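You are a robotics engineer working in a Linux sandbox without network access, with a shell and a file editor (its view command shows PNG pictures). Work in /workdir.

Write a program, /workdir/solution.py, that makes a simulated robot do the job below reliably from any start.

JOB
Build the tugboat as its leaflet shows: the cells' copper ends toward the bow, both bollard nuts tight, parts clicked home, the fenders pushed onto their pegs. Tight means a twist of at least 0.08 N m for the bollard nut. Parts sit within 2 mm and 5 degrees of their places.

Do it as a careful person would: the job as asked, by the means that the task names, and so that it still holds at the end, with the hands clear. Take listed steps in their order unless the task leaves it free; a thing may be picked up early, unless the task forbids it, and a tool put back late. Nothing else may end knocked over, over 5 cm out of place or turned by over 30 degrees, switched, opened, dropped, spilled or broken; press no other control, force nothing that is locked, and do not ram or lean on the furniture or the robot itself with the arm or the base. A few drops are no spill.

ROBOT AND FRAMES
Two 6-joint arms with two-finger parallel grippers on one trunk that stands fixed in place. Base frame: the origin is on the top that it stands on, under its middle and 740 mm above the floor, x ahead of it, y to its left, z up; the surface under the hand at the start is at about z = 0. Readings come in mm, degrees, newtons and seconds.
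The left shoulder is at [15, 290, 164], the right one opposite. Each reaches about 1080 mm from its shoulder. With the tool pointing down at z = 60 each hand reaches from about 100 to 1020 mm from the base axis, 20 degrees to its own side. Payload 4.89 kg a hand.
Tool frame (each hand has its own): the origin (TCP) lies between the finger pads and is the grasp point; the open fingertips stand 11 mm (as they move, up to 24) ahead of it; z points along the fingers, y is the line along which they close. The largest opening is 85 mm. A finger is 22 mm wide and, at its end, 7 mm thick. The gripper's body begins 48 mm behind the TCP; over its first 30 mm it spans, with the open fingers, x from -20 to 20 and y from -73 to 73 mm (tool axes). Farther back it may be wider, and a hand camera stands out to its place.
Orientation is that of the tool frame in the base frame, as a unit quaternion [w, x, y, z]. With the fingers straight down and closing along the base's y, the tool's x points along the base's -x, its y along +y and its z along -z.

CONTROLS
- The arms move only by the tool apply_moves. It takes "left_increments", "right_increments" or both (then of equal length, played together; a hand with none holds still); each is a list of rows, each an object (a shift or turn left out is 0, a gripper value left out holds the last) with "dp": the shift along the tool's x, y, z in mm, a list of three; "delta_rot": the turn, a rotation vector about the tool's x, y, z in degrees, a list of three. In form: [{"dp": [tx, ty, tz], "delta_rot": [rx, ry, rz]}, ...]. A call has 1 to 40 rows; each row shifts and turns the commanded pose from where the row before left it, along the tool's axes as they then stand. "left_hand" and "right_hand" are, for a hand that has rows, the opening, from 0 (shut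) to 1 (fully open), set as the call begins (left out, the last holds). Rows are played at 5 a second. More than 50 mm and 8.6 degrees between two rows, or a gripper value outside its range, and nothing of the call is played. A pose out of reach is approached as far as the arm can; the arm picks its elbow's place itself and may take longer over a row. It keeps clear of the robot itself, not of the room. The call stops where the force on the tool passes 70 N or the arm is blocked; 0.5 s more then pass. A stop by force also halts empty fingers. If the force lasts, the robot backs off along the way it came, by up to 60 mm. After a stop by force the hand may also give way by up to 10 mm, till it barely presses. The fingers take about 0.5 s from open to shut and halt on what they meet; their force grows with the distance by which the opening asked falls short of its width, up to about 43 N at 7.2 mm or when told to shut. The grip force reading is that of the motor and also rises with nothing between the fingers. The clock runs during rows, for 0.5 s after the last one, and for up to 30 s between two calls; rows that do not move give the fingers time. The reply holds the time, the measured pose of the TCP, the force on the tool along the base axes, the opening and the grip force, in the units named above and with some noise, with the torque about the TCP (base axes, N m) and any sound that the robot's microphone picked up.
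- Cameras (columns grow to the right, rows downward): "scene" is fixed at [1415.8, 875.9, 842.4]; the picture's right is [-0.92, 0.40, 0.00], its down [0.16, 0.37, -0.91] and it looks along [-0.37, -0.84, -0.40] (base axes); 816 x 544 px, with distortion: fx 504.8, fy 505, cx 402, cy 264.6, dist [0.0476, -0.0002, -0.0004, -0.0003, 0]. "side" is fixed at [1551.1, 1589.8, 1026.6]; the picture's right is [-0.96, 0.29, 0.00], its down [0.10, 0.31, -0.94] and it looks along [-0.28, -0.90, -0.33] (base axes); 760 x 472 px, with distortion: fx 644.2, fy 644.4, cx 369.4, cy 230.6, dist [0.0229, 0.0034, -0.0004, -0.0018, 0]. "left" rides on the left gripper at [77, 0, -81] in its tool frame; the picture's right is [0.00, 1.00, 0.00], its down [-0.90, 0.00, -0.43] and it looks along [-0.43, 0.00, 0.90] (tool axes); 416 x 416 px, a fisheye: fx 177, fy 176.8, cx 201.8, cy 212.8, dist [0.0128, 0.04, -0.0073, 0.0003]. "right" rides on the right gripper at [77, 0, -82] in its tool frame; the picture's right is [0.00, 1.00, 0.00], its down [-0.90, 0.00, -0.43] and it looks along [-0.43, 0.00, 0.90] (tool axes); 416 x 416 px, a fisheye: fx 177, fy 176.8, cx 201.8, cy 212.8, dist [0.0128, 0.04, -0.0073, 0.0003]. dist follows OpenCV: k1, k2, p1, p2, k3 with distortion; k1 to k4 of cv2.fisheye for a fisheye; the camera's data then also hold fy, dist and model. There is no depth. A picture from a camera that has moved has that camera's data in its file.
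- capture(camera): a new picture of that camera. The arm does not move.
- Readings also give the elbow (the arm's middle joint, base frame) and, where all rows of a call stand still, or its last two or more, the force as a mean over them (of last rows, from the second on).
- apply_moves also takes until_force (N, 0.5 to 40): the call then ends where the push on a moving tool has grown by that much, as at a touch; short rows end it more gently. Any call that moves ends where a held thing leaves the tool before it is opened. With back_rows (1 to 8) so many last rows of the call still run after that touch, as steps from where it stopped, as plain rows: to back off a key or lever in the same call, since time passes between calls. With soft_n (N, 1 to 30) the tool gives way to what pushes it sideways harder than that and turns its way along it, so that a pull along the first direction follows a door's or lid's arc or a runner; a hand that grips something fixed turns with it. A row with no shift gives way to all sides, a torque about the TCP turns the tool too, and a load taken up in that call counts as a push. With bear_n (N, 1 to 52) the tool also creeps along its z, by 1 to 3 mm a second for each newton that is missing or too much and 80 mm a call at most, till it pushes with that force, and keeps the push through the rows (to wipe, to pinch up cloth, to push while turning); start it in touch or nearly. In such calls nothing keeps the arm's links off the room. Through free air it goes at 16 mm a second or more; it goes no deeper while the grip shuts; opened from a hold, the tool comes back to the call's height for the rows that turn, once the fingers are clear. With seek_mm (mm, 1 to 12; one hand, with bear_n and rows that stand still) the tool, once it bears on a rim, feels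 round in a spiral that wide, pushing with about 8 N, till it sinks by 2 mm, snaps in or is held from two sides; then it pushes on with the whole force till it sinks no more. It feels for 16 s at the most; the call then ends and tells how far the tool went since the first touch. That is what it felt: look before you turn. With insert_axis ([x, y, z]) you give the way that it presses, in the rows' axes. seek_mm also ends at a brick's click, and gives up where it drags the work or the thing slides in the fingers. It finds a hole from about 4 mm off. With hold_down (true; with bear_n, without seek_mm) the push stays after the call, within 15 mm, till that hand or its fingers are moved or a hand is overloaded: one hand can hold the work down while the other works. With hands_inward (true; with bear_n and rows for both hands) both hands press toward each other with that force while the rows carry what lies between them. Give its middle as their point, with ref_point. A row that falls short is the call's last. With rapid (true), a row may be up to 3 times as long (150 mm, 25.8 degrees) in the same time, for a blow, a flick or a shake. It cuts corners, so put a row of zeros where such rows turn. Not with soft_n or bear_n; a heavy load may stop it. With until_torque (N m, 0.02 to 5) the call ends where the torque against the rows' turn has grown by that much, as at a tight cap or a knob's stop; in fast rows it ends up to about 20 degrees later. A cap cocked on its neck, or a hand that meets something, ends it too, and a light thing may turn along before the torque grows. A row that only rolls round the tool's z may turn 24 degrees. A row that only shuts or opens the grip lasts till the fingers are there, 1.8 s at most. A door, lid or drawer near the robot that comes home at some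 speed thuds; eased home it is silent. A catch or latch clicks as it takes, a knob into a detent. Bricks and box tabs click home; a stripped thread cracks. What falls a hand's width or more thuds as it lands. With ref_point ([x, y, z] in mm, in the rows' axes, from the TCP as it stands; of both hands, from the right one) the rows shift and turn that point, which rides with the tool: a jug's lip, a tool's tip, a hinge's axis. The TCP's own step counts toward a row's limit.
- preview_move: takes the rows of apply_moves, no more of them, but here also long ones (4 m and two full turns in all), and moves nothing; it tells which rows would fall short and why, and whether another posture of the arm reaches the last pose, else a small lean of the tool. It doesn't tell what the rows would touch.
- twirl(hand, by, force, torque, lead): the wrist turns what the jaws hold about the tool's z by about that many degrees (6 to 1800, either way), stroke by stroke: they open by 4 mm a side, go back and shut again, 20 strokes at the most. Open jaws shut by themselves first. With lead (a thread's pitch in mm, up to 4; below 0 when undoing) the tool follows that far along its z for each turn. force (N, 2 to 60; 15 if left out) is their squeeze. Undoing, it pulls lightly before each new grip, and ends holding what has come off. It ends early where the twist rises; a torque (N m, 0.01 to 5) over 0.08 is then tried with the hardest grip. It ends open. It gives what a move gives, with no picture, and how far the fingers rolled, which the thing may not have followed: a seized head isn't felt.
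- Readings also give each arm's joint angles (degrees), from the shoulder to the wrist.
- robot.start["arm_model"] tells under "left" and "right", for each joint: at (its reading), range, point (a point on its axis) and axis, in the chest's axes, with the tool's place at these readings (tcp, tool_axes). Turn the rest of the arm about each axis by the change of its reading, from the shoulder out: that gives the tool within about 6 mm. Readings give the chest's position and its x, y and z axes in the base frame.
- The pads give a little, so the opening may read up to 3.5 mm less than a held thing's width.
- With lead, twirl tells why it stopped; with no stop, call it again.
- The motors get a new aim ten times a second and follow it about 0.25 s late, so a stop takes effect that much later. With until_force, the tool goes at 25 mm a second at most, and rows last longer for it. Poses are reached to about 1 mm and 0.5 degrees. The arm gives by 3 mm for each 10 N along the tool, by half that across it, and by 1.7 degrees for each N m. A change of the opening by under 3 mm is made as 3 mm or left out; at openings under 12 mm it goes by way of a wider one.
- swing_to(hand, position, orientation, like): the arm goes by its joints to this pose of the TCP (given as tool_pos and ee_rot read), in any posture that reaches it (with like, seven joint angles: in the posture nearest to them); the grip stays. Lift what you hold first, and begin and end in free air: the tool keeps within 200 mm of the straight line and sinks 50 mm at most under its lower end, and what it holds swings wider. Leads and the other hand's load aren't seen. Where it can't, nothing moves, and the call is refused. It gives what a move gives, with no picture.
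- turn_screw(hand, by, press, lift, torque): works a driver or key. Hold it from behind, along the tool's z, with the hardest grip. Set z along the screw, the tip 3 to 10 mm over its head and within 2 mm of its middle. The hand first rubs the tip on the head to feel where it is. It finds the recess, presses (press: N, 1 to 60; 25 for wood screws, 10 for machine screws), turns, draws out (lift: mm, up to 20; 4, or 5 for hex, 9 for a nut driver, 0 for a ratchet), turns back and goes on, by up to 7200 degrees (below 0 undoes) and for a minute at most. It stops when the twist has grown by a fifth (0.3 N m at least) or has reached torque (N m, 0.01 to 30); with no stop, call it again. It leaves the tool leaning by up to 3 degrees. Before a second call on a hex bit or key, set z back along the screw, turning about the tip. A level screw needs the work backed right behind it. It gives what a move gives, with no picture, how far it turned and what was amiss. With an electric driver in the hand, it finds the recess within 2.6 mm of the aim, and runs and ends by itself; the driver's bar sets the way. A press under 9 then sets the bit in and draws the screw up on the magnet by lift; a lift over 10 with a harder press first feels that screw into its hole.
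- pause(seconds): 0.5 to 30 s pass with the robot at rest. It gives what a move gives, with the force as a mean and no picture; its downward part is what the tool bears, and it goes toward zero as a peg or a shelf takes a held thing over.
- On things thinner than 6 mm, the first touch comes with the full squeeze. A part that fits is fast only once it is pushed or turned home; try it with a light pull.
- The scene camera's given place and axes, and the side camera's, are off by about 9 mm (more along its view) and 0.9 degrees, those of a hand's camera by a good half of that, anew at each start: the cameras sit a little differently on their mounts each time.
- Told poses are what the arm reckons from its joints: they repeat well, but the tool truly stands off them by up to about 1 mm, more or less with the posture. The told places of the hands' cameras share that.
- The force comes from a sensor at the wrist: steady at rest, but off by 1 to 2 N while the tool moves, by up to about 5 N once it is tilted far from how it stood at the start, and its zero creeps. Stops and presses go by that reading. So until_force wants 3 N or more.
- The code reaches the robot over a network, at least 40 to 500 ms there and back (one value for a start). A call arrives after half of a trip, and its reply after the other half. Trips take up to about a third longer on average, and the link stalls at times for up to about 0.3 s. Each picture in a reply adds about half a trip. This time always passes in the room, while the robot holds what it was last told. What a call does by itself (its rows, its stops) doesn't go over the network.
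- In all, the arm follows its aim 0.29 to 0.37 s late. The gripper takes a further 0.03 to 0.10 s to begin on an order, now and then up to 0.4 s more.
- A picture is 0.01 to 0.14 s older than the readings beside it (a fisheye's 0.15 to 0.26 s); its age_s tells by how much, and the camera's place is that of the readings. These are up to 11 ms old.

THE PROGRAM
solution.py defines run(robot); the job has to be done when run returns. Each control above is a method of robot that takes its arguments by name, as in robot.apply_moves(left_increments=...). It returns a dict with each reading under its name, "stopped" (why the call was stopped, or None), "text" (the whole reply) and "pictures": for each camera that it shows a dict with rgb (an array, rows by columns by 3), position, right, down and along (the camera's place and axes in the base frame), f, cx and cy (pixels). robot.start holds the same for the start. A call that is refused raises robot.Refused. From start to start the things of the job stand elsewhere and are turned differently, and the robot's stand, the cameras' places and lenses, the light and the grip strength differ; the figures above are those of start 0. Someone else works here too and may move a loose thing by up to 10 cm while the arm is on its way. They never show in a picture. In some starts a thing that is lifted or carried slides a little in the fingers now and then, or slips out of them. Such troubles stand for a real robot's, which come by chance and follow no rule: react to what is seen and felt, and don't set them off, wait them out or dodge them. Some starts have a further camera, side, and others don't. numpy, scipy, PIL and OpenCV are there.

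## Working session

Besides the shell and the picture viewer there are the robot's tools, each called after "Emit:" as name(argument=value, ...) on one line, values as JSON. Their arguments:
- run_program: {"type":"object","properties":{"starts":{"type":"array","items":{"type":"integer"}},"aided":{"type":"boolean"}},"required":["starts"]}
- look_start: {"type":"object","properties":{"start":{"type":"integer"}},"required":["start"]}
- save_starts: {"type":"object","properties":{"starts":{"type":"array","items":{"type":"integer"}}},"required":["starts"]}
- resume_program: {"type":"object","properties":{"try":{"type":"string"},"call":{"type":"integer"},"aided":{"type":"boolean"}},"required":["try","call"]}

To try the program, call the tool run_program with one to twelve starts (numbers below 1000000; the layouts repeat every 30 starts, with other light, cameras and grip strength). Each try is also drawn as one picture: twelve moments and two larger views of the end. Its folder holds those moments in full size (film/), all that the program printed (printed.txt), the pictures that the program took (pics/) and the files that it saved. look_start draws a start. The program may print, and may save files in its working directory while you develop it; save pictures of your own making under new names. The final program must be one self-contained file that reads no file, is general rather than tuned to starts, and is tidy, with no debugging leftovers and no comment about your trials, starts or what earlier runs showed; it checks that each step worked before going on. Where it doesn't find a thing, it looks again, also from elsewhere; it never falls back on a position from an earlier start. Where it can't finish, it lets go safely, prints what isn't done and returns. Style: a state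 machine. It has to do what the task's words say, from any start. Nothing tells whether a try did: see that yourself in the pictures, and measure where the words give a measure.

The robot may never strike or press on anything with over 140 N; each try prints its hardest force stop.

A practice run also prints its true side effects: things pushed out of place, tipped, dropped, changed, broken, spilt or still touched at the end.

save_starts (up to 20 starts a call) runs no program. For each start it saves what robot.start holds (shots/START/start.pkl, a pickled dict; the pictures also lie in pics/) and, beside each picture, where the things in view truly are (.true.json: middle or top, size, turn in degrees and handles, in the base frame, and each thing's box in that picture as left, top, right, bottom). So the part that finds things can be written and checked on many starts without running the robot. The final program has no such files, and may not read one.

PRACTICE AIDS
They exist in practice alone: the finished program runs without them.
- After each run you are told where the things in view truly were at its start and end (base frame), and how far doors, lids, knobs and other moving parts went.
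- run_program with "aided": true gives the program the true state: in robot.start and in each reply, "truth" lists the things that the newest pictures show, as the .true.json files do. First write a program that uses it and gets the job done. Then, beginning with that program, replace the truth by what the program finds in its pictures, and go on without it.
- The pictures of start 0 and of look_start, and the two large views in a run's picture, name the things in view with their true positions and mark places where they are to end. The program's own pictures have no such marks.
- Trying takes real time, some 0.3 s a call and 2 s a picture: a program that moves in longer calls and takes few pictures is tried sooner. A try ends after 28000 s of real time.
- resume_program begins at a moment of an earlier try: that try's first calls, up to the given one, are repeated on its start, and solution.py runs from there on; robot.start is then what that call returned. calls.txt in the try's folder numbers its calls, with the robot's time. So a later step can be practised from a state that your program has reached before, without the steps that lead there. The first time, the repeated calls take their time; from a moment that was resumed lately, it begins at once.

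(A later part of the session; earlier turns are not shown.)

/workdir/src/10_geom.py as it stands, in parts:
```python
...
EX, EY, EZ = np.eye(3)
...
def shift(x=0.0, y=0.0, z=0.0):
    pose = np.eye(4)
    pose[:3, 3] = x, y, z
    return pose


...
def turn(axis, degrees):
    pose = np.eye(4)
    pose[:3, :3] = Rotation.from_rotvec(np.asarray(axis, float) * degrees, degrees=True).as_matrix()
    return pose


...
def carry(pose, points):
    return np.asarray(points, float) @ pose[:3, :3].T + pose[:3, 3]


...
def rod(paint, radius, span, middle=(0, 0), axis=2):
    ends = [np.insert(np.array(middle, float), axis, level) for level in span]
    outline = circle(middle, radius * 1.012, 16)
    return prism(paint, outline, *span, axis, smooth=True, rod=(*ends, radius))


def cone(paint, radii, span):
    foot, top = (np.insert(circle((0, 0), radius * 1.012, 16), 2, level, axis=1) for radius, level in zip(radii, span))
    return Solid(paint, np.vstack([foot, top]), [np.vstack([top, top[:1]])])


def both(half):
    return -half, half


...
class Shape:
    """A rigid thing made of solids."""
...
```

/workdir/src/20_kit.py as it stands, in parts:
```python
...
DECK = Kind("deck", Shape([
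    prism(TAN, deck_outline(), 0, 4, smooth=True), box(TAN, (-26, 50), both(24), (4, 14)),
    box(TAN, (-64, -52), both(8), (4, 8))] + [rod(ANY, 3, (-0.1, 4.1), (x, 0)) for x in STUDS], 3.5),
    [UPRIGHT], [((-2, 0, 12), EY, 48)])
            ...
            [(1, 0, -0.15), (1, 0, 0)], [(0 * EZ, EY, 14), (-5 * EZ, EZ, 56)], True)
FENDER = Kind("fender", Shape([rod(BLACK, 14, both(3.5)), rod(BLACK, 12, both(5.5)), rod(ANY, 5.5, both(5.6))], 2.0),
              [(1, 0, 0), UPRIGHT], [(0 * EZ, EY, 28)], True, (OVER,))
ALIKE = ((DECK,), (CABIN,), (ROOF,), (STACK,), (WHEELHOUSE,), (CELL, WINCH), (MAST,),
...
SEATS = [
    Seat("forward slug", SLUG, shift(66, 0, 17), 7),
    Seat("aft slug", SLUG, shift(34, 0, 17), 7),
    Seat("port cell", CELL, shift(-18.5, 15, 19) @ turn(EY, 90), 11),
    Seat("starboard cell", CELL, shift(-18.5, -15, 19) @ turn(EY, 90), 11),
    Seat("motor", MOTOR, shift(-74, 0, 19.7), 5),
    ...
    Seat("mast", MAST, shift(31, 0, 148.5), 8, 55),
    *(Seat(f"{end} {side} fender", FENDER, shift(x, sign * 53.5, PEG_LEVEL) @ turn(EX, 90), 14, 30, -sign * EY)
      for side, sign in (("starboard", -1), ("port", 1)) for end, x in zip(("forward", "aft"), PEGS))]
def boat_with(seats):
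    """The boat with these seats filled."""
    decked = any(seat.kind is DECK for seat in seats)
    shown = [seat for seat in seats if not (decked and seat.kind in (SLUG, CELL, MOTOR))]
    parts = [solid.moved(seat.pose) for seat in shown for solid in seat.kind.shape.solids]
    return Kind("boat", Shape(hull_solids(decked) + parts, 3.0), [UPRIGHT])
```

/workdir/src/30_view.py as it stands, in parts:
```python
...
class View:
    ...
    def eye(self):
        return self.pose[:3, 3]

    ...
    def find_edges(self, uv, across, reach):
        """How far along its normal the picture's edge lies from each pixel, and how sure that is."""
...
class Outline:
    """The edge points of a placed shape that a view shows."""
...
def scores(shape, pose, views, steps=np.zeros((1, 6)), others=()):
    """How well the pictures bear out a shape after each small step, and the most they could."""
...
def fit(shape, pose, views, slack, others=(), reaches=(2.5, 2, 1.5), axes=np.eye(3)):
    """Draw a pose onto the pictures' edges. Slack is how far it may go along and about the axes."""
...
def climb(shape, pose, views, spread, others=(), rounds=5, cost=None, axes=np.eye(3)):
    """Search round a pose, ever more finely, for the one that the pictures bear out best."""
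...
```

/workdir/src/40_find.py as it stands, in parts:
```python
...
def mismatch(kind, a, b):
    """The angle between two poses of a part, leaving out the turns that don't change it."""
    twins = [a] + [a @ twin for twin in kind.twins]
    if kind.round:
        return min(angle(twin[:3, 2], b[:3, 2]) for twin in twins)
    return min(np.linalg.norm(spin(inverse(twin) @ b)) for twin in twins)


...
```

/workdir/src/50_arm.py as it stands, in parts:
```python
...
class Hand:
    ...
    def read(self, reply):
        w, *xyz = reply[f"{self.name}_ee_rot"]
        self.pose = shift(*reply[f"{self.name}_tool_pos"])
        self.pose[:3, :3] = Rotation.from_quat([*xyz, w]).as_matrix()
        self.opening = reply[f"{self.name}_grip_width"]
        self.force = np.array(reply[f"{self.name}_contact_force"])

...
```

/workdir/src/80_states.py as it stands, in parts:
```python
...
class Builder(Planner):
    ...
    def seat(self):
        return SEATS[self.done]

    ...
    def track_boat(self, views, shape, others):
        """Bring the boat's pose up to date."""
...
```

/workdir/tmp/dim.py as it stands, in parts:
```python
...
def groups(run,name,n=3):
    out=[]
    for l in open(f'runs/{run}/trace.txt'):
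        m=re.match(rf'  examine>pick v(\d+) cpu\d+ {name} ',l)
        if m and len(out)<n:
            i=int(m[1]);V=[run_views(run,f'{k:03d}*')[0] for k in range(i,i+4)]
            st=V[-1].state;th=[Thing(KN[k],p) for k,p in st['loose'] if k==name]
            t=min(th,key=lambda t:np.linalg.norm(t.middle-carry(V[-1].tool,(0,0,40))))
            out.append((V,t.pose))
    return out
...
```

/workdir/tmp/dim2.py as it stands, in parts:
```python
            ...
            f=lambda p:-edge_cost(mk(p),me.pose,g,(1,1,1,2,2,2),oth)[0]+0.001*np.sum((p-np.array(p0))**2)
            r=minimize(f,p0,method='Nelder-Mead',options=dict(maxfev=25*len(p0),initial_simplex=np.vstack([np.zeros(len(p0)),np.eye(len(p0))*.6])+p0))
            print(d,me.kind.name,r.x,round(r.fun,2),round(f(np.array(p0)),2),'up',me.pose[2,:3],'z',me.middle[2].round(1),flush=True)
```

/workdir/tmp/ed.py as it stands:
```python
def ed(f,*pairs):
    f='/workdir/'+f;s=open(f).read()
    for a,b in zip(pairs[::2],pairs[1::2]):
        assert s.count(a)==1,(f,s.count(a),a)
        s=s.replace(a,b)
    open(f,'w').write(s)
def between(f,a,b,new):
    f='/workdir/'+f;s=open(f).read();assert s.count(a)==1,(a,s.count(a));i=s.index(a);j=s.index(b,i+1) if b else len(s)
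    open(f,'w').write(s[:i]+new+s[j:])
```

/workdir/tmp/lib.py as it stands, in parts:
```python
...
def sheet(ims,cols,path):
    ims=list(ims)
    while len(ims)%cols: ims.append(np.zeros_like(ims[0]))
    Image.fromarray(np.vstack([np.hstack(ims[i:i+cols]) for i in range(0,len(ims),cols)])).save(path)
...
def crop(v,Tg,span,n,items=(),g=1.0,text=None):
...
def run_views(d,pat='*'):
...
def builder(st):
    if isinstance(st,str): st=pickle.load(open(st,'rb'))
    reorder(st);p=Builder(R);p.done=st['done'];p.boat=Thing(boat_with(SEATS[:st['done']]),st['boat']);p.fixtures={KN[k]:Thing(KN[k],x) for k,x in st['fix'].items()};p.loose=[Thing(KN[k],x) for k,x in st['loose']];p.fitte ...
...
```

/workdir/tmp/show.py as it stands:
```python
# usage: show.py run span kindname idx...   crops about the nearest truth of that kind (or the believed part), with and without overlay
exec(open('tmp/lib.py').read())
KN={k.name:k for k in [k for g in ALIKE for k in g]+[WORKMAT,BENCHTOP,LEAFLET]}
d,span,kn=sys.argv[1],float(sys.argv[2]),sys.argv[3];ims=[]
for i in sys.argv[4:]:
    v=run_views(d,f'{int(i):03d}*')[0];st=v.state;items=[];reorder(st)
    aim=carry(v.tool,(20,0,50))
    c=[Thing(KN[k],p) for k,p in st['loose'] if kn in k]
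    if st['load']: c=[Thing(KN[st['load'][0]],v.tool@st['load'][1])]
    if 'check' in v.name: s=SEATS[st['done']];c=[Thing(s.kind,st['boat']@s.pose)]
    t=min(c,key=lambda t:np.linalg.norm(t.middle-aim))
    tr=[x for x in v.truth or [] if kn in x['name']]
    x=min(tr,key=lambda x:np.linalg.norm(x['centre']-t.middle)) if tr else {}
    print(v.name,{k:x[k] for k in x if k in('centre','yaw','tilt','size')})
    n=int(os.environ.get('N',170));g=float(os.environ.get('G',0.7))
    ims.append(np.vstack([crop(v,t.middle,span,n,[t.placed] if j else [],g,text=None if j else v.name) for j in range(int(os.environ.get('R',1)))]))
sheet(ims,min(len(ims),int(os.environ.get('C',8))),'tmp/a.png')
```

```bash
cd /workdir && cat runs/020_start5/trace.txt
```

```text
== 3 roof call 187 t0
  examine>pick v0 cpu2 roof [508.  240.9  17.5] up [-0.0, 0.0, 1.0]
    feel6 l at [508.8 241.1  32.8] F[ 0.2 -0.2  0. ] w60.4  
    grip 0 -> w48.0 at [508.7 241.1  33.2] F[0.3 0.  0.1]
  pick>route v3 cpu1 l tilt 0 yaw -1 load [ 0.5  0.  15.7] ry [180.   0.  -0.]
  align>insert v5 cpu1 l tilt 0 yaw -90 load [ 0.5 -0.  15.7] slip 0.05/0.83 [-1.   0.   0.3] [ 0.  -1.8  0. ] boat [460.8 -10.9] 89.7
    feel4.0 l err [0.3 0.1 1.1] F[0.2 0.  1.1] w48.0 row 3 (left hand): TOUCH 
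    bear30 l err [ 0.2 -0.3 -0.2] F[-5.5  3.5 28.7] w48.0  {'heard': 'snap'}
    ease l err [ 0.1 -0.4 -0.1] F[ 0.1  0.3 10.6] w48.0  
    ease l err [-0.  -0.6 -0.1] F[-0.9  0.2  6. ] w48.0  
    ease l err [0.2 0.1 0. ] F[ 0.5 -0.3  0.8] w48.0  
  insert>check v7 cpu0 
  check>tick_off v7 cpu1 off [ 0.2 -0.6 -1.1] ang 1.3 share 0.91
== 4 mast call 223 t377
  examine>pick v9 cpu2 mast [613.9 219.1  16.1] up [-1.0, -0.0, -0.0]
    feel6 l at [625.6 215.4  37.8] F[-1.7  0.2  1.2] w26.0  
    grip 0 -> w13.6 at [625.7 215.5  37.9] F[-1.4 -0.1  1.8]
  pick>route v12 cpu1 l tilt 38 yaw -17 load [-3.2  0.  25. ] ry [  -0. -128.   -0.]
  align>insert v14 cpu1 l tilt 52 yaw -82 load [-3.2 -0.  25. ] slip 0.15/0.24 [-0.2  0.  -1.1] [-0.   2.7  0. ] boat [459.9 -11. ] 89.5
    feel4.0 l err [0.5 0.3 1.8] F[-0.8 -0.7  0.4] w13.6 row 4 (left hand): TOUCH 
    bear30 l err [ 1.3 -0.4 -0.2] F[-1.9 -0.9 29.5] w13.6  {'heard': 'snap'}
    ease l err [ 0.6 -0.   0.2] F[ 1.5 -1.9  9.2] w13.6  
    ease l err [0.5 0.1 0.5] F[ 1.4 -1.9  1.9] w13.6  
  insert>check v16 cpu0 
  check>tick_off v16 cpu1 off [-0.1 -0.8 -0.3] ang 1.1 share 0.44
== 5 smokestack call 254 t426
  examine>pick v18 cpu2 smokestack [585.2 151.6  31. ] up [-0.0, -0.0, 1.0] dtrue [-0.2  1.4 -0. ] tilt 0
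    feel6 l at [584.9 151.5  44.1] F[ 0.1 -0.6  0.3] w38.4  
    grip 0 -> w25.6 at [584.9 151.4  44.3] F[ 0.5 -0.8  0.9]
  pick>route v21 cpu1 l tilt 0 yaw 50 load [-0.   0.  13.3] ry [180.   0.   0.]
  align>insert v23 cpu1 l tilt 0 yaw 100 load [-0.  -0.  13.3] slip 0.05/0.71 [-0.1 -0.  -0.4] [ 0.   3.9 -0. ] boat [460.8 -10.8] 89.5 dtrue [-1.6  0.2  0.1]
    feel4.0 l err [-0.   0.4  7.7] F[ 0.2 -0.3  0. ] w25.6 row 4 (left hand): TOUCH 
    bear30 l err [-0.3 -0.1 -0.4] F[-6.1  4.2 30.8] w25.6  {'heard': 'snap'}
    ease l err [-0.3 -0.  -0.4] F[ 0.5  0.7 11.9] w25.6  
    ease l err [-0.3  0.1 -0.3] F[ 1.8 -0.3  5.1] w25.6  
    ease l err [-0.3  0.2 -0.3] F[ 2.2 -0.6  3. ] w25.6  
  insert>check v25 cpu0 
  check>tick_off v25 cpu1 off [-0.  -0.5 -1.3] ang 1.6 share 0.81 true [ 0.6 -1.  -0.2]
== 6 stack ring call 289 t481
  examine>pick v27 cpu3 stack ring [539.3 314.5  12.8] up [-0.05, -0.56, 0.83]
    feel6 l at [539.8 325.8  30.3] F[-0.3 -0.8 -0.5] w39.2  
    grip 0 -> w25.2 at [539.7 325.8  30.3] F[-0.3 -0.4 -0.5]
  pick>route v30 cpu2 l tilt 34 yaw 89 load [-0.1  0.  21.1] ry [180.   0.   0.]
  align>insert v32 cpu1 l tilt 0 yaw -98 load [-0.1  0.  21.1] slip 0.13/0.30 [-1.2  0.  -0.9] [ 0.  -0.4 -0. ] boat [460.4 -10.9] 89.6
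    feel4.0 l err [-0.1  0.   4.2] F[ 0.5 -0.1  1.1] w25.2 row 3 (left hand): TOUCH 
    bear30 l err [-0.  -0.3 -0.8] F[-2.8  4.  29.4] w24.8  {'heard': 'snap'}
    ease l err [-0.1 -0.4 -0.7] F[ 0.6  1.1 12.5] w24.8  
    ease l err [-0.1 -0.3 -0.7] F[ 2.1 -0.1  5.5] w24.8  
    ease l err [-0.1 -0.1 -0.7] F[ 2.5 -0.7  3.4] w24.8  
  insert>check v34 cpu0 
  check>tick_off v34 cpu1 off [ 0.1 -0.1 -0.2] ang 4.2 share 0.59
== 7 forward starboard fender call 326 t542
  examine>pick v36 cpu3 fender [ 411.1 -206.6   27.3] up [-0.99, -0.14, 0.05] dtrue [-0.1  0.6 -0.3] tilt 90
    feel6 r at [ 400.  -206.9   46.2] F[-0.4 -0.4  0.7] w40.4  
    grip 0 -> w23.6 at [ 401.1 -206.3   47.4] F[-0.1 -0.1  0.9]
  pick>route v39 cpu18 r tilt 10 yaw 1 load [-6.5  0.  21.6] ry [ 119.   -0. -135.]
  align>insert v41 cpu1 r tilt 7 yaw 180 load [-6.5  0.  21.6] slip 0.20/0.49 [ 0.1 -0.   2.5] [-0.  -0.7  0. ] boat [460.7 -11. ] 89.9 dtrue [ 0.1 -0.2  0.5]
    feel4.0 r err [ -0.2 -13.6   0.9] F[0.5 0.2 0. ] w26.8 row 3 (right hand): TOUCH 
    bear30 r err [-0.3  5.9  4.1] F[20.8 -2.1  2.8] w27.6  
    ease r err [-0.2  3.8  2. ] F[12.5 -0.3  1.9] w27.6  
    ease r err [-0.1  2.9  0.2] F[ 6.9 -0.8 -0.1] w27.6  
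    ease r err [ 0.1  1.3 -0. ] F[ 3.6 -0.9 -0.5] w27.6  
  insert>check v43 cpu0 
  check>examine v43 cpu1 off [ 0.3 -0.4 -5.2] ang 3.0 share 0.87 true [ 0.4 -0.7 -0.3]
  examine>pick v45 cpu2 fender [513.6   3.2  28.2] up [-0.99, -0.12, -0.02] dtrue [-0.6  0.8  7.8] tilt 90
    feel6 l at [523.7   2.9  44.2] F[-0.5 -0.5  0.6] w40.0  
    grip 0 -> w27.2 at [523.1   3.   43.5] F[-0.3 -0.8  1.6]
  pick>route v47 cpu15 l tilt 9 yaw 180 load [-7.   0.  16.6] ry [ 0. 98.  0.]
  align>lay_down v49 cpu0 l tilt 8 yaw -180 load [-6.8 -0.  11.3] slip 0.55/0.06 [-0.  -0.  -5.1] [ 0.  5. -0.] boat [458.8 -11.3] 89.9 dtrue [-1.7 -0.  -1.9]
    feel3.5 l at [554.3 101.3  46. ] F[-1.4 -0.9 -0.7] w27.2 row 6 (left hand): TOUCH 
  lay_down>examine v50 cpu0 
  examine>hunt v50 cpu2 slug [521.4  88.4  20.8] up [0.0, -0.02, 1.0] dtrue [ 135.6 -244.4   -0.8] tilt 0
  hunt>examine v53 cpu2 fender [482.7 -35.   99.2] up [-0.99, -0.14, 0.1] dtrue [ 70.3  18.  -63.2] tilt 90
  examine>hunt v57 cpu2 nut [481.5 -28.   59.8] up [-0.01, 0.01, 1.0] dtrue [  1.5 319.  -41.8] tilt 0
  hunt>examine v60 cpu3 fender [482.5 -28.9 140.2] up [0.05, -0.21, 0.98] dtrue [  70.5   11.9 -104.2] tilt 90
  set_down>None v64 cpu0 
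  put_leaflet_back>None v64 cpu0 leaflet [320.3 -50.4] -0.3
  withdraw>None v64 cpu0 
```

```bash
cd /workdir && export OMP_NUM_THREADS=1 OPENBLAS_NUM_THREADS=1 && R=2 N=240 G=0.55 python3 tmp/show.py 020_start5 70 fender 43 44 45 46 && cp tmp/a.png tmp/b.png && R=2 N=240 G=0.7 python3 tmp/show.py 020_start5 70 a 16 17 34 35 && python3 -c "
from PIL import Image;import numpy as np
Image.fromarray(np.vstack([np.array(Image.open('tmp/b.png')),np.array(Image.open('tmp/a.png'))])).save('tmp/a.png')"
```

```text
v043_r_check {'centre': [513.0, 4.0, 36.0], 'size': [28.0, 28.0, 11.0], 'yaw': -90.0, 'tilt': 90}
v044_r_check {'centre': [513.0, 4.0, 36.0], 'size': [28.0, 28.0, 11.0], 'yaw': -90.0, 'tilt': 90}
v045_r_examine {'centre': [513.0, 4.0, 36.0], 'size': [28.0, 28.0, 11.0], 'yaw': -90.0, 'tilt': 90}
v046_r_examine {'centre': [513.0, 4.0, 36.0], 'size': [28.0, 28.0, 11.0], 'yaw': -90.0, 'tilt': 90}
v016_l_check {'centre': [461.0, 2.0, 75.0], 'size': [84.0, 56.0, 40.0], 'yaw': 90.0, 'tilt': 0}
v017_l_check {'centre': [461.0, 2.0, 75.0], 'size': [84.0, 56.0, 40.0], 'yaw': 90.0, 'tilt': 0}
v034_l_check {'centre': [461.0, -24.0, 107.0], 'size': [26.0, 26.0, 44.0], 'yaw': 139.0, 'tilt': 0}
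v035_l_check {'centre': [461.0, -24.0, 107.0], 'size': [26.0, 26.0, 44.0], 'yaw': 139.0, 'tilt': 0}
```

View /workdir/tmp/a.png

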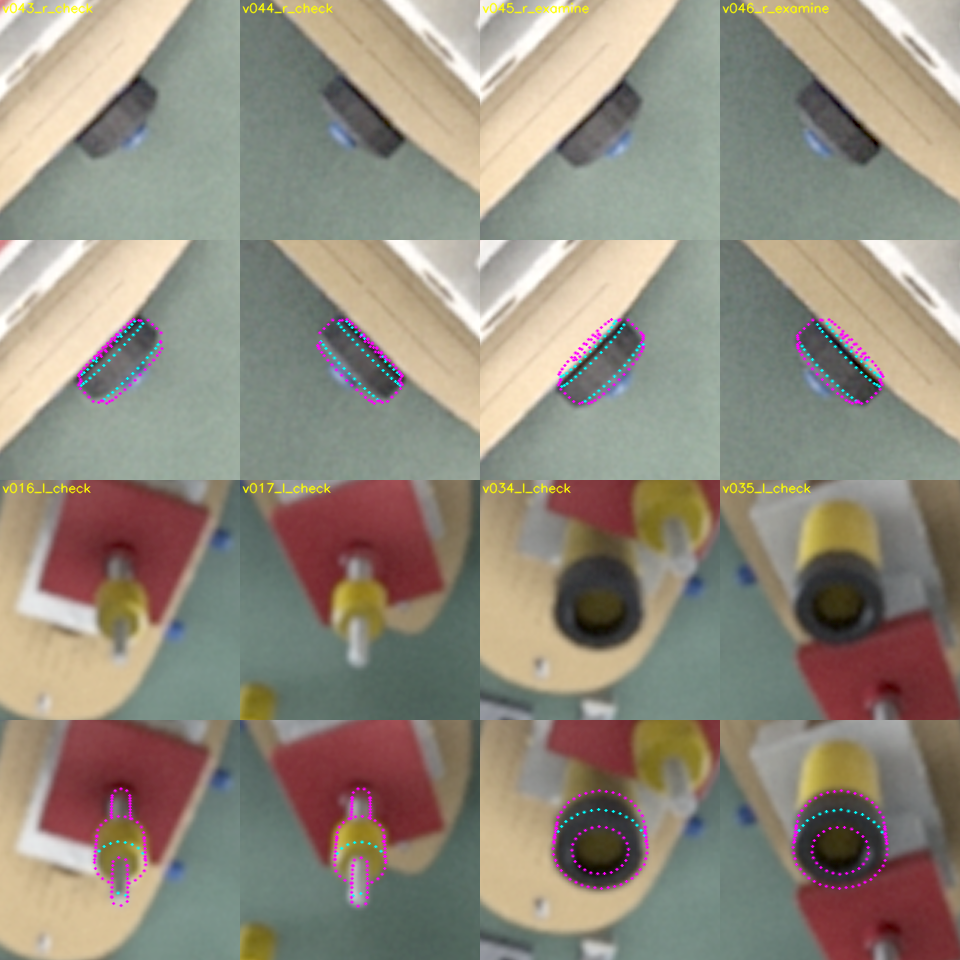

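```bash
cd /workdir && export OMP_NUM_THREADS=1 OPENBLAS_NUM_THREADS=1 && cat > tmp/fd.py <<'E'
exec(open('tmp/lib.py').read())
ims=[]
for d,idx in (('018_start13',(14,15,16,17,19,20,21)),('019_start13',(7,9,21,23,25))):
  for i in idx:
    v=run_views(d,f'{i:03d}*')[0]
    t=min([t for t in v.truth if 'fender' in t['name']],key=lambda t:np.linalg.norm(t['centre']-carry(v.tool,(0,0,30))))
    T=shift(*t['centre'])@turn(EZ,t['yaw'])@turn(EX,90)
    ims.append(np.vstack([crop(v,t['centre'],42,200,[(FENDER.shape,T)] if j else [],0.45,text=v.name) for j in range(1)]))
sheet(ims,6,'tmp/a.png')
E
python3 tmp/fd.py
```

```text
(no output)
```

View /workdir/tmp/a.png

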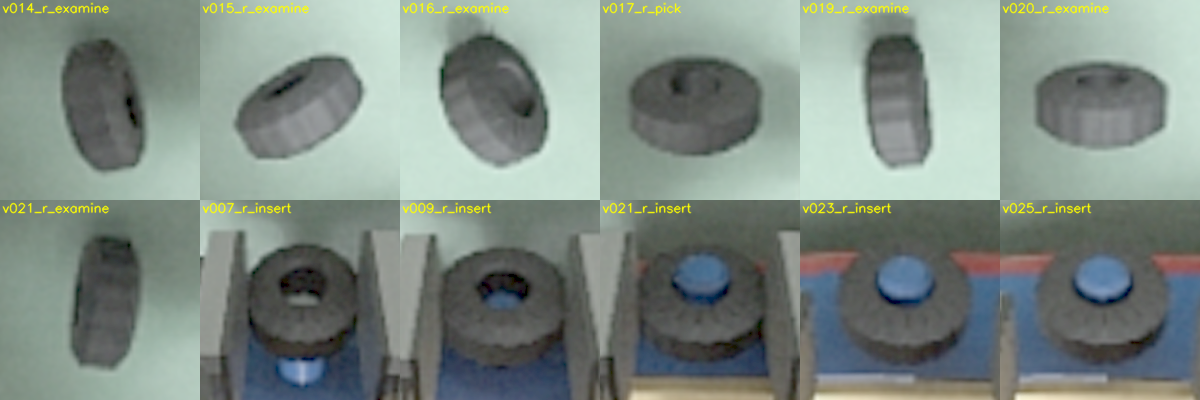

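```bash
cd /workdir && export OMP_NUM_THREADS=1 OPENBLAS_NUM_THREADS=1 && cat > tmp/fd2.py <<'E'
exec(open('tmp/lib.py').read())
from scipy.optimize import minimize
def mk(p): R_,a,r,h,q=p;return Shape([rod(BLACK,R_,both(a)),cone(BLACK,(R_,r),(a,h)),cone(BLACK,(R_,r),(-a,-h)),rod(ANY,q,both(h+.1))],1.2)
def edge_cost(shape,pose,V,slack):
    pose=fit(shape,pose,V,slack)
    tot=0;n=0
    for v in V:
        o=Outline(shape,pose,v);e,s=v.find_edges(o.uv,o.across,2.5);w=np.where(o.contrast,1,.1)
        tot+=(w*s*np.exp(-0.5*(e/0.5)**2)).sum();n+=w.sum()
    return tot/n,pose
for idx in ((14,15,16,17),(19,20,21,22),(24,25,26,27)):
    V=[run_views('018_start13',f'{i:03d}*')[0] for i in idx]
    t=min([t for t in V[-1].truth if 'fender' in t['name']],key=lambda t:np.linalg.norm(t['centre']-carry(V[-1].tool,(0,0,30))))
    T=shift(*t['centre'])@turn(EZ,t['yaw'])@turn(EX,90);T=climb(FENDER.shape,T,V,(1,1,.3,1,1,2))
    p0=np.array([14,3.7,9.5,5.5,5.3]);f=lambda p:-edge_cost(mk(p),T,V,(1,1,1,2,2,2))[0]
    r=minimize(f,p0,method='Nelder-Mead',options=dict(maxfev=120,initial_simplex=np.vstack([np.zeros(5),np.eye(5)*.6])+p0))
    print(r.x,r.fun,f(p0),edge_cost(FENDER.shape,T,V,(1,1,1,2,2,2))[0],edge_cost(mk(r.x),T,V,(1,1,1,2,2,2))[1][:3,3]-t['centre'])
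E
python3 tmp/fd2.py
```

```text
[13.79  3.56 10.63  5.67  6.13] -0.6501251196183451 -0.5189499759118373 0.6196643264828794 [ 1.04 -0.56  0.36]
[13.97  3.35 11.95  5.2   1.58] -0.753643762434729 -0.5436260772496679 0.6192854892904952 [0.44 0.22 0.2 ]
[13.85  3.78 12.25  5.11  5.  ] -0.6803609666939521 -0.5221063756681764 0.6044176043859129 [ 0.67 -1.    0.06]
```

```bash
cd /workdir && export OMP_NUM_THREADS=1 OPENBLAS_NUM_THREADS=1 && python3 - <<'E'
exec(open('tmp/ed.py').read())
ed('src/20_kit.py',"""Shape([rod(BLACK, 14, both(3.5)), rod(BLACK, 12, both(5.5)), rod(ANY, 5.5, both(5.6))], 2.0),
""","""Shape([rod(BLACK, 13.9, both(3.5)), rod(ANY, 5.4, both(5.5))]
                             + [cone(BLACK, (13.9, 11), (3.5 * side, 5.4 * side)) for side in (1, -1)], 2.0),
""","sign * 53.5","sign * 53")
E
cat > tmp/chk.py <<'E'
exec(open('tmp/lib.py').read())
ALL=list(SEATS)
def judge(p,seat,place,views):
    shape,others,axes=seat.kind.shape,p.others(),p.boat.pose[:3,:3];way=axes@seat.way
    on=climb(shape,place,views,np.r_[3*np.abs(seat.way),0,0,0],others,3,axes=axes)
    on=fit(shape,on,views,np.r_[0.3+np.abs(seat.way),1,1,1],others,axes=axes)
    free=fit(shape,climb(shape,on,views,(1.5,1.5,3,4,4,4),others),views,(1,1,1,2,2,2),others)
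    (a,m),(b,m2)=(scores(shape,x,views,others=others) for x in (on,free))
    o1,o2=((carry(x,shape.middle)-carry(place,shape.middle))@axes for x in (on,free))
    return f'on {o1} {a[0]/m:.2f} free {o2} ang {mismatch(seat.kind,free,place):.0f} {b[0]/m2:.2f} most {m:.0f}'
np.set_printoptions(precision=1)
for d in sys.argv[1:]:
    fs=sorted(glob.glob(f'runs/{d}/v*_check.pkl'));idx=[int(os.path.basename(f)[1:4]) for f in fs]
    for i in idx[::2]:
        V=[run_views(d,f'{k:03d}*')[0] for k in (i,i+1)];st=V[0].state;SEATS[:]=ALL;p=builder(st);seat=SEATS[st['done']];place=p.boat.pose@seat.pose
        try: p.track_boat(V,boat_with(SEATS[:st['done']+1]).shape if seat.kind is DECK else p.boat.kind.shape,p.others(p.boat)+[(seat.kind.shape,place)]*(seat.kind is not DECK))
        except Strayed: print('strayed');continue
        print(d,i,seat.name,judge(p,seat,p.boat.pose@st['fitted'],V))
        if os.environ.get('NEG'):
            nx=ALL[min(ALL.index(seat)+1,18)]
            if nx not in SEATS[:st['done']+1]:
                p.boat.kind=boat_with(SEATS[:st['done']+1]);print('      NEG',nx.name,judge(p,nx,p.boat.pose@nx.pose,V))
E
NEG=1 python3 tmp/chk.py 014_start26 020_start5 018_start13 015_start0 015_start6 2>&1 | cut -c1-170
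```

```text
/workdir/tmp/chk.py:10: RuntimeWarning: invalid value encountered in scalar divide
  return f'on {o1} {a[0]/m:.2f} free {o2} ang {mismatch(seat.kind,free,place):.0f} {b[0]/m2:.2f} most {m:.0f}'
014_start26 42 forward slug on [ 0.   0.  -0.8] 0.39 free [ 0.3 -0.3 -1.1] ang 2 0.38 most 197
      NEG aft slug on [ -0.    0.  -13.7] -0.26 free [  0.3  -0.1 -13.3] ang 3 -0.22 most 163
014_start26 44 forward slug on [-0.1  0.  -1.2] 0.36 free [-0.1  0.4 -0.7] ang 7 0.33 most 192
      NEG aft slug on [ -0.    0.  -13.3] -0.30 free [ -0.4  -0.1 -13. ] ang 2 -0.26 most 160
014_start26 52 aft slug on [ 0.   0.  -0.7] 0.34 free [ 0.1  0.1 -0.6] ang 1 0.34 most 211
      NEG port cell on [ 0.  -0.   5.2] -0.56 free [1.  4.1 2.1] ang 1 -0.48 most 489
014_start26 54 aft slug on [-0.1  0.2 -0.9] 0.36 free [-0.5  0.7 -0.6] ang 0 0.39 most 211
      NEG port cell on [ 0.1 -0.  -8.1] -0.64 free [  2.2   0.4 -13.8] ang 2 -0.41 most 342
014_start26 64 port cell on [ 0.  -0.1  0.8] 0.67 free [ 0.4 -0.5 -0.1] ang 0 0.75 most 438
      NEG starboard cell on [ 0.   0.1 -0.5] -0.47 free [ 1.7 -0.5 -2.3] ang 0 -0.41 most 396
014_start26 72 starboard cell on [ 0.  -0.2  0.4] 0.83 free [ 0.1 -0.4  0. ] ang 1 0.86 most 432
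      NEG motor on [-0.   0.1 -2.2] -0.61 free [-1.8  0.3  3.5] ang 1 -0.57 most 587
014_start26 80 motor on [-0.1  0.  -0.4] 0.44 free [-0.4  0.1 -0.2] ang 5 0.42 most 601
      NEG deck on [ 0.1 -0.  -3.8] -0.41 free [ 0.5 -0.4 -6.3] ang 5 -0.43 most 2228
014_start26 88 deck on [ 0.  -0.  -0.1] 0.99 free [ 0.1 -0.1  0.3] ang 1 1.00 most 2217
      NEG bow nut on [-0.   0.  -4.1] -0.64 free [ 4.6  1.1 -7.4] ang 5 -0.60 most 231
014_start26 90 deck on [0.  0.  0.2] 0.99 free [-0.  -0.   0.3] ang 0 0.99 most 2300
      NEG bow nut on [-0.   0.  -3.6] -0.66 free [ 4.3  1.9 -6.8] ang 4 -0.61 most 236
014_start26 98 bow nut on [-0.1 -0.1 -1.2] 0.60 free [-0.3 -0.5 -1.3] ang 1 0.62 most 369
      NEG stern nut on [ 0.  -0.   7.5] nan free [ 0.6 -0.5  7.8] ang 2 nan most 0
014_start26 106 stern nut on [ 0.  -0.2 -0.1] 0.66 free [ 0.  -0.5 -0.4] ang 2 0.65 most 364
      NEG winch on [-0.  -0.1 -8.6] -0.56 free [  0.4  -2.7 -14.5] ang 4 -0.35 most 485
014_start26 118 winch on [0.1 0.  0.4] 0.55 free [ 0.2 -0.2  0.4] ang 3 0.57 most 606
      NEG cabin on [ 0.1  0.1 11.6] -0.73 free [ 0.9 -4.5 14. ] ang 5 -0.63 most 1766
014_start26 120 winch on [ 0.   0.2 -0.6] 0.51 free [ 0.1  0.1 -0.4] ang 5 0.51 most 609
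      NEG cabin on [ 0.   0.1 12.2] -0.73 free [-0.1 -4.6 16.3] ang 4 -0.62 most 1771
014_start26 128 cabin on [-0.1 -0.  -1.8] 0.58 free [-0.4 -0.1 -1.7] ang 1 0.59 most 1777
      NEG smokestack on [-0.  -0.   1.5] -0.70 free [1.2 0.8 5.6] ang 13 -0.63 most 643
014_start26 140 smokestack on [-0.1 -0.2 -1.2] 0.84 free [-0.3 -0.5 -1. ] ang 1 0.87 most 581
      NEG wheelhouse on [ -0.    0.  -10.6] -0.23 free [ -5.   -1.3 -15.4] ang 10 0.16 most 446
014_start26 142 smokestack on [-0.  -0.2 -2.2] 0.83 free [-0.1 -0.2 -2.2] ang 2 0.85 most 576
      NEG wheelhouse on [-0.  -0.  -9.9] -0.21 free [ -4.6  -2.  -16.4] ang 8 0.14 most 447
014_start26 170 wheelhouse on [-0.  -0.2 -1.7] 0.43 free [-0.1 -0.5 -1.9] ang 1 0.45 most 701
      NEG stack ring on [-0.   0.  -0.8] -0.53 free [-0.4  0.4 -1.1] ang 5 -0.51 most 506
020_start5 7 roof on [ 0.1 -0.3 -0.9] 0.91 free [ 0.2 -0.6 -1.1] ang 1 0.91 most 899
      NEG mast on [ -0.    0.  -10.5] -0.74 free [ -0.2  -0.6 -24.2] ang 6 -0.62 most 342
020_start5 16 mast on [-0.  -0.2  0.2] 0.38 free [-0.3 -0.8  0. ] ang 0 0.42 most 321
      NEG forward starboard fender on [-0.   6.8 -0. ] 0.69 free [-2.3  7.6  2. ] ang 2 0.33 most 18
020_start5 25 smokestack on [-0.1 -0.1 -1.1] 0.77 free [-0.1 -0.4 -1.2] ang 1 0.81 most 540
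020_start5 34 stack ring on [ 0.1 -0.1 -0. ] 0.58 free [ 0.1 -0.1 -0.3] ang 4 0.59 most 482
020_start5 43 forward starboard fender on [ 0.  -0.9 -0. ] 0.87 free [ 0.2 -1.  -4.4] ang 1 0.91 most 282
      NEG aft starboard fender on [ 0.   0.7 -0. ] -0.34 free [ 1.5  0.3 -1.1] ang 8 -0.25 most 196
018_start13 7 forward starboard fender on [-0.   0.5 -0. ] 0.77 free [-0.   0.6 -0. ] ang 1 0.78 most 341
      NEG aft starboard fender on [ 0.  -2.9 -0. ] -0.27 free [-0.  -1.6 -3.9] ang 7 -0.27 most 408
015_start0 67 motor on [-0.1  0.   0.7] 0.47 free [-0.3 -0.4  0.7] ang 1 0.50 most 652
      NEG deck on [ 0.   0.  -3.4] -0.46 free [-0.9  0.2 -6.3] ang 3 -0.52 most 2360
015_start0 69 motor on [-0.1  0.  -0.7] 0.49 free [-0.  -0.2 -0.8] ang 4 0.47 most 617
      NEG deck on [ 0.   0.  -3.8] -0.45 free [ 0.6  0.  -5.4] ang 3 -0.47 most 2354
015_start0 78 forward slug on [ 0.  -0.  -0.9] 0.36 free [ 0.2 -0.2 -1. ] ang 1 0.38 most 220
      NEG aft slug on [  0.    0.1 -13.2] -0.34 free [  0.1   0.  -13.1] ang 3 -0.26 most 170
015_start0 80 forward slug on [-0.   0.1 -1. ] 0.33 free [ 0.   0.3 -0.7] ang 4 0.34 most 221
      NEG aft slug on [ -0.   -0.  -13.6] -0.30 free [  0.2   0.  -13.2] ang 2 -0.27 most 169
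015_start0 95 aft slug on [-0.1  0.  -0.2] 0.19 free [-0.8 -0.4 -0.8] ang 2 0.27 most 227
      NEG port cell on [ 0.  -0.  -5.5] -0.65 free [  2.3  -0.6 -12.7] ang 1 -0.35 most 392
015_start0 97 aft slug on [-0.1  0.  -0.6] 0.26 free [-0.3  0.2 -0.2] ang 3 0.25 most 226
      NEG port cell on [ -0.    0.  -15.2] -0.51 free [  3.    0.6 -13.8] ang 4 -0.41 most 101
015_start0 106 deck on [ 0.   0.  -0.4] 0.95 free [ 0.1  0.  -0.5] ang 0 0.95 most 2213
      NEG bow nut on [-0.  0. -5.] -0.68 free [ 4.7  0.9 -8.6] ang 4 -0.64 most 241
015_start0 108 deck on [ 0.   0.  -0.3] 0.94 free [-0.1  0.  -0.3] ang 0 0.94 most 2212
      NEG bow nut on [-0.   0.  -4.1] -0.67 free [ 4.5  3.3 -8.2] ang 5 -0.60 most 244
015_start6 52 motor on [ 0.2  0.2 -0.7] 0.31 free [-3.6  0.7 -0.6] ang 3 0.49 most 572
      NEG deck on [ 0.  -0.1 -4.4] -0.48 free [  1.3   0.4 -12.3] ang 5 -0.46 most 2088
015_start6 61 motor on [-0.1  0.  -0.3] 0.39 free [-0.1 -0.3 -0.6] ang 2 0.44 most 588
      NEG deck on [ 0. -0. -4.] -0.44 free [ 0.5  0.  -5.8] ang 2 -0.45 most 2099
015_start6 63 motor on [-0.2 -0.  -0.4] 0.45 free [-0.4 -0.8 -0.5] ang 2 0.48 most 586
      NEG deck on [ 0.  -0.  -3.9] -0.44 free [ 0.3 -0.2 -5.7] ang 4 -0.46 most 2088
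015_start6 77 port cell on [ 0.  -0.2  0.3] 0.78 free [-0.1 -0.4  0.3] ang 3 0.80 most 429
      NEG starboard cell on [ 0.   0.  -0.4] -0.40 free [ 2.5 -0.4 -1.5] ang 5 -0.37 most 395
015_start6 86 deck on [ 0.1 -0.1  4.5] 0.83 free [-0.2 -0.4  7.5] ang 4 0.92 most 2166
      NEG bow nut on [-0.   0.  10.9] -0.71 free [4.  2.1 8.7] ang 4 -0.64 most 258
015_start6 88 deck on [-0.   0.   0.1] 0.92 free [-0.2  0.2  0.1] ang 1 0.92 most 2121
      NEG bow nut on [-0.   0.  -1.8] -0.67 free [ 4.   3.3 -6.6] ang 4 -0.59 most 237
015_start6 129 winch on [ 0.1 -0.1  0.3] 0.42 free [ 0.1 -0.5  0.1] ang 4 0.41 most 585
      NEG cabin on [-0.1 -0.1  6.8] -0.45 free [ 4.6 -2.2  4.6] ang 9 -0.36 most 1618
015_start6 138 cabin on [-0.1  0.  -0.4] 0.45 free [-0.5 -0.1 -0.2] ang 2 0.46 most 1570
      NEG smokestack on [-0.   0.  -3.4] -0.65 free [-3.4 -0.9  0.7] ang 10 -0.56 most 578
```

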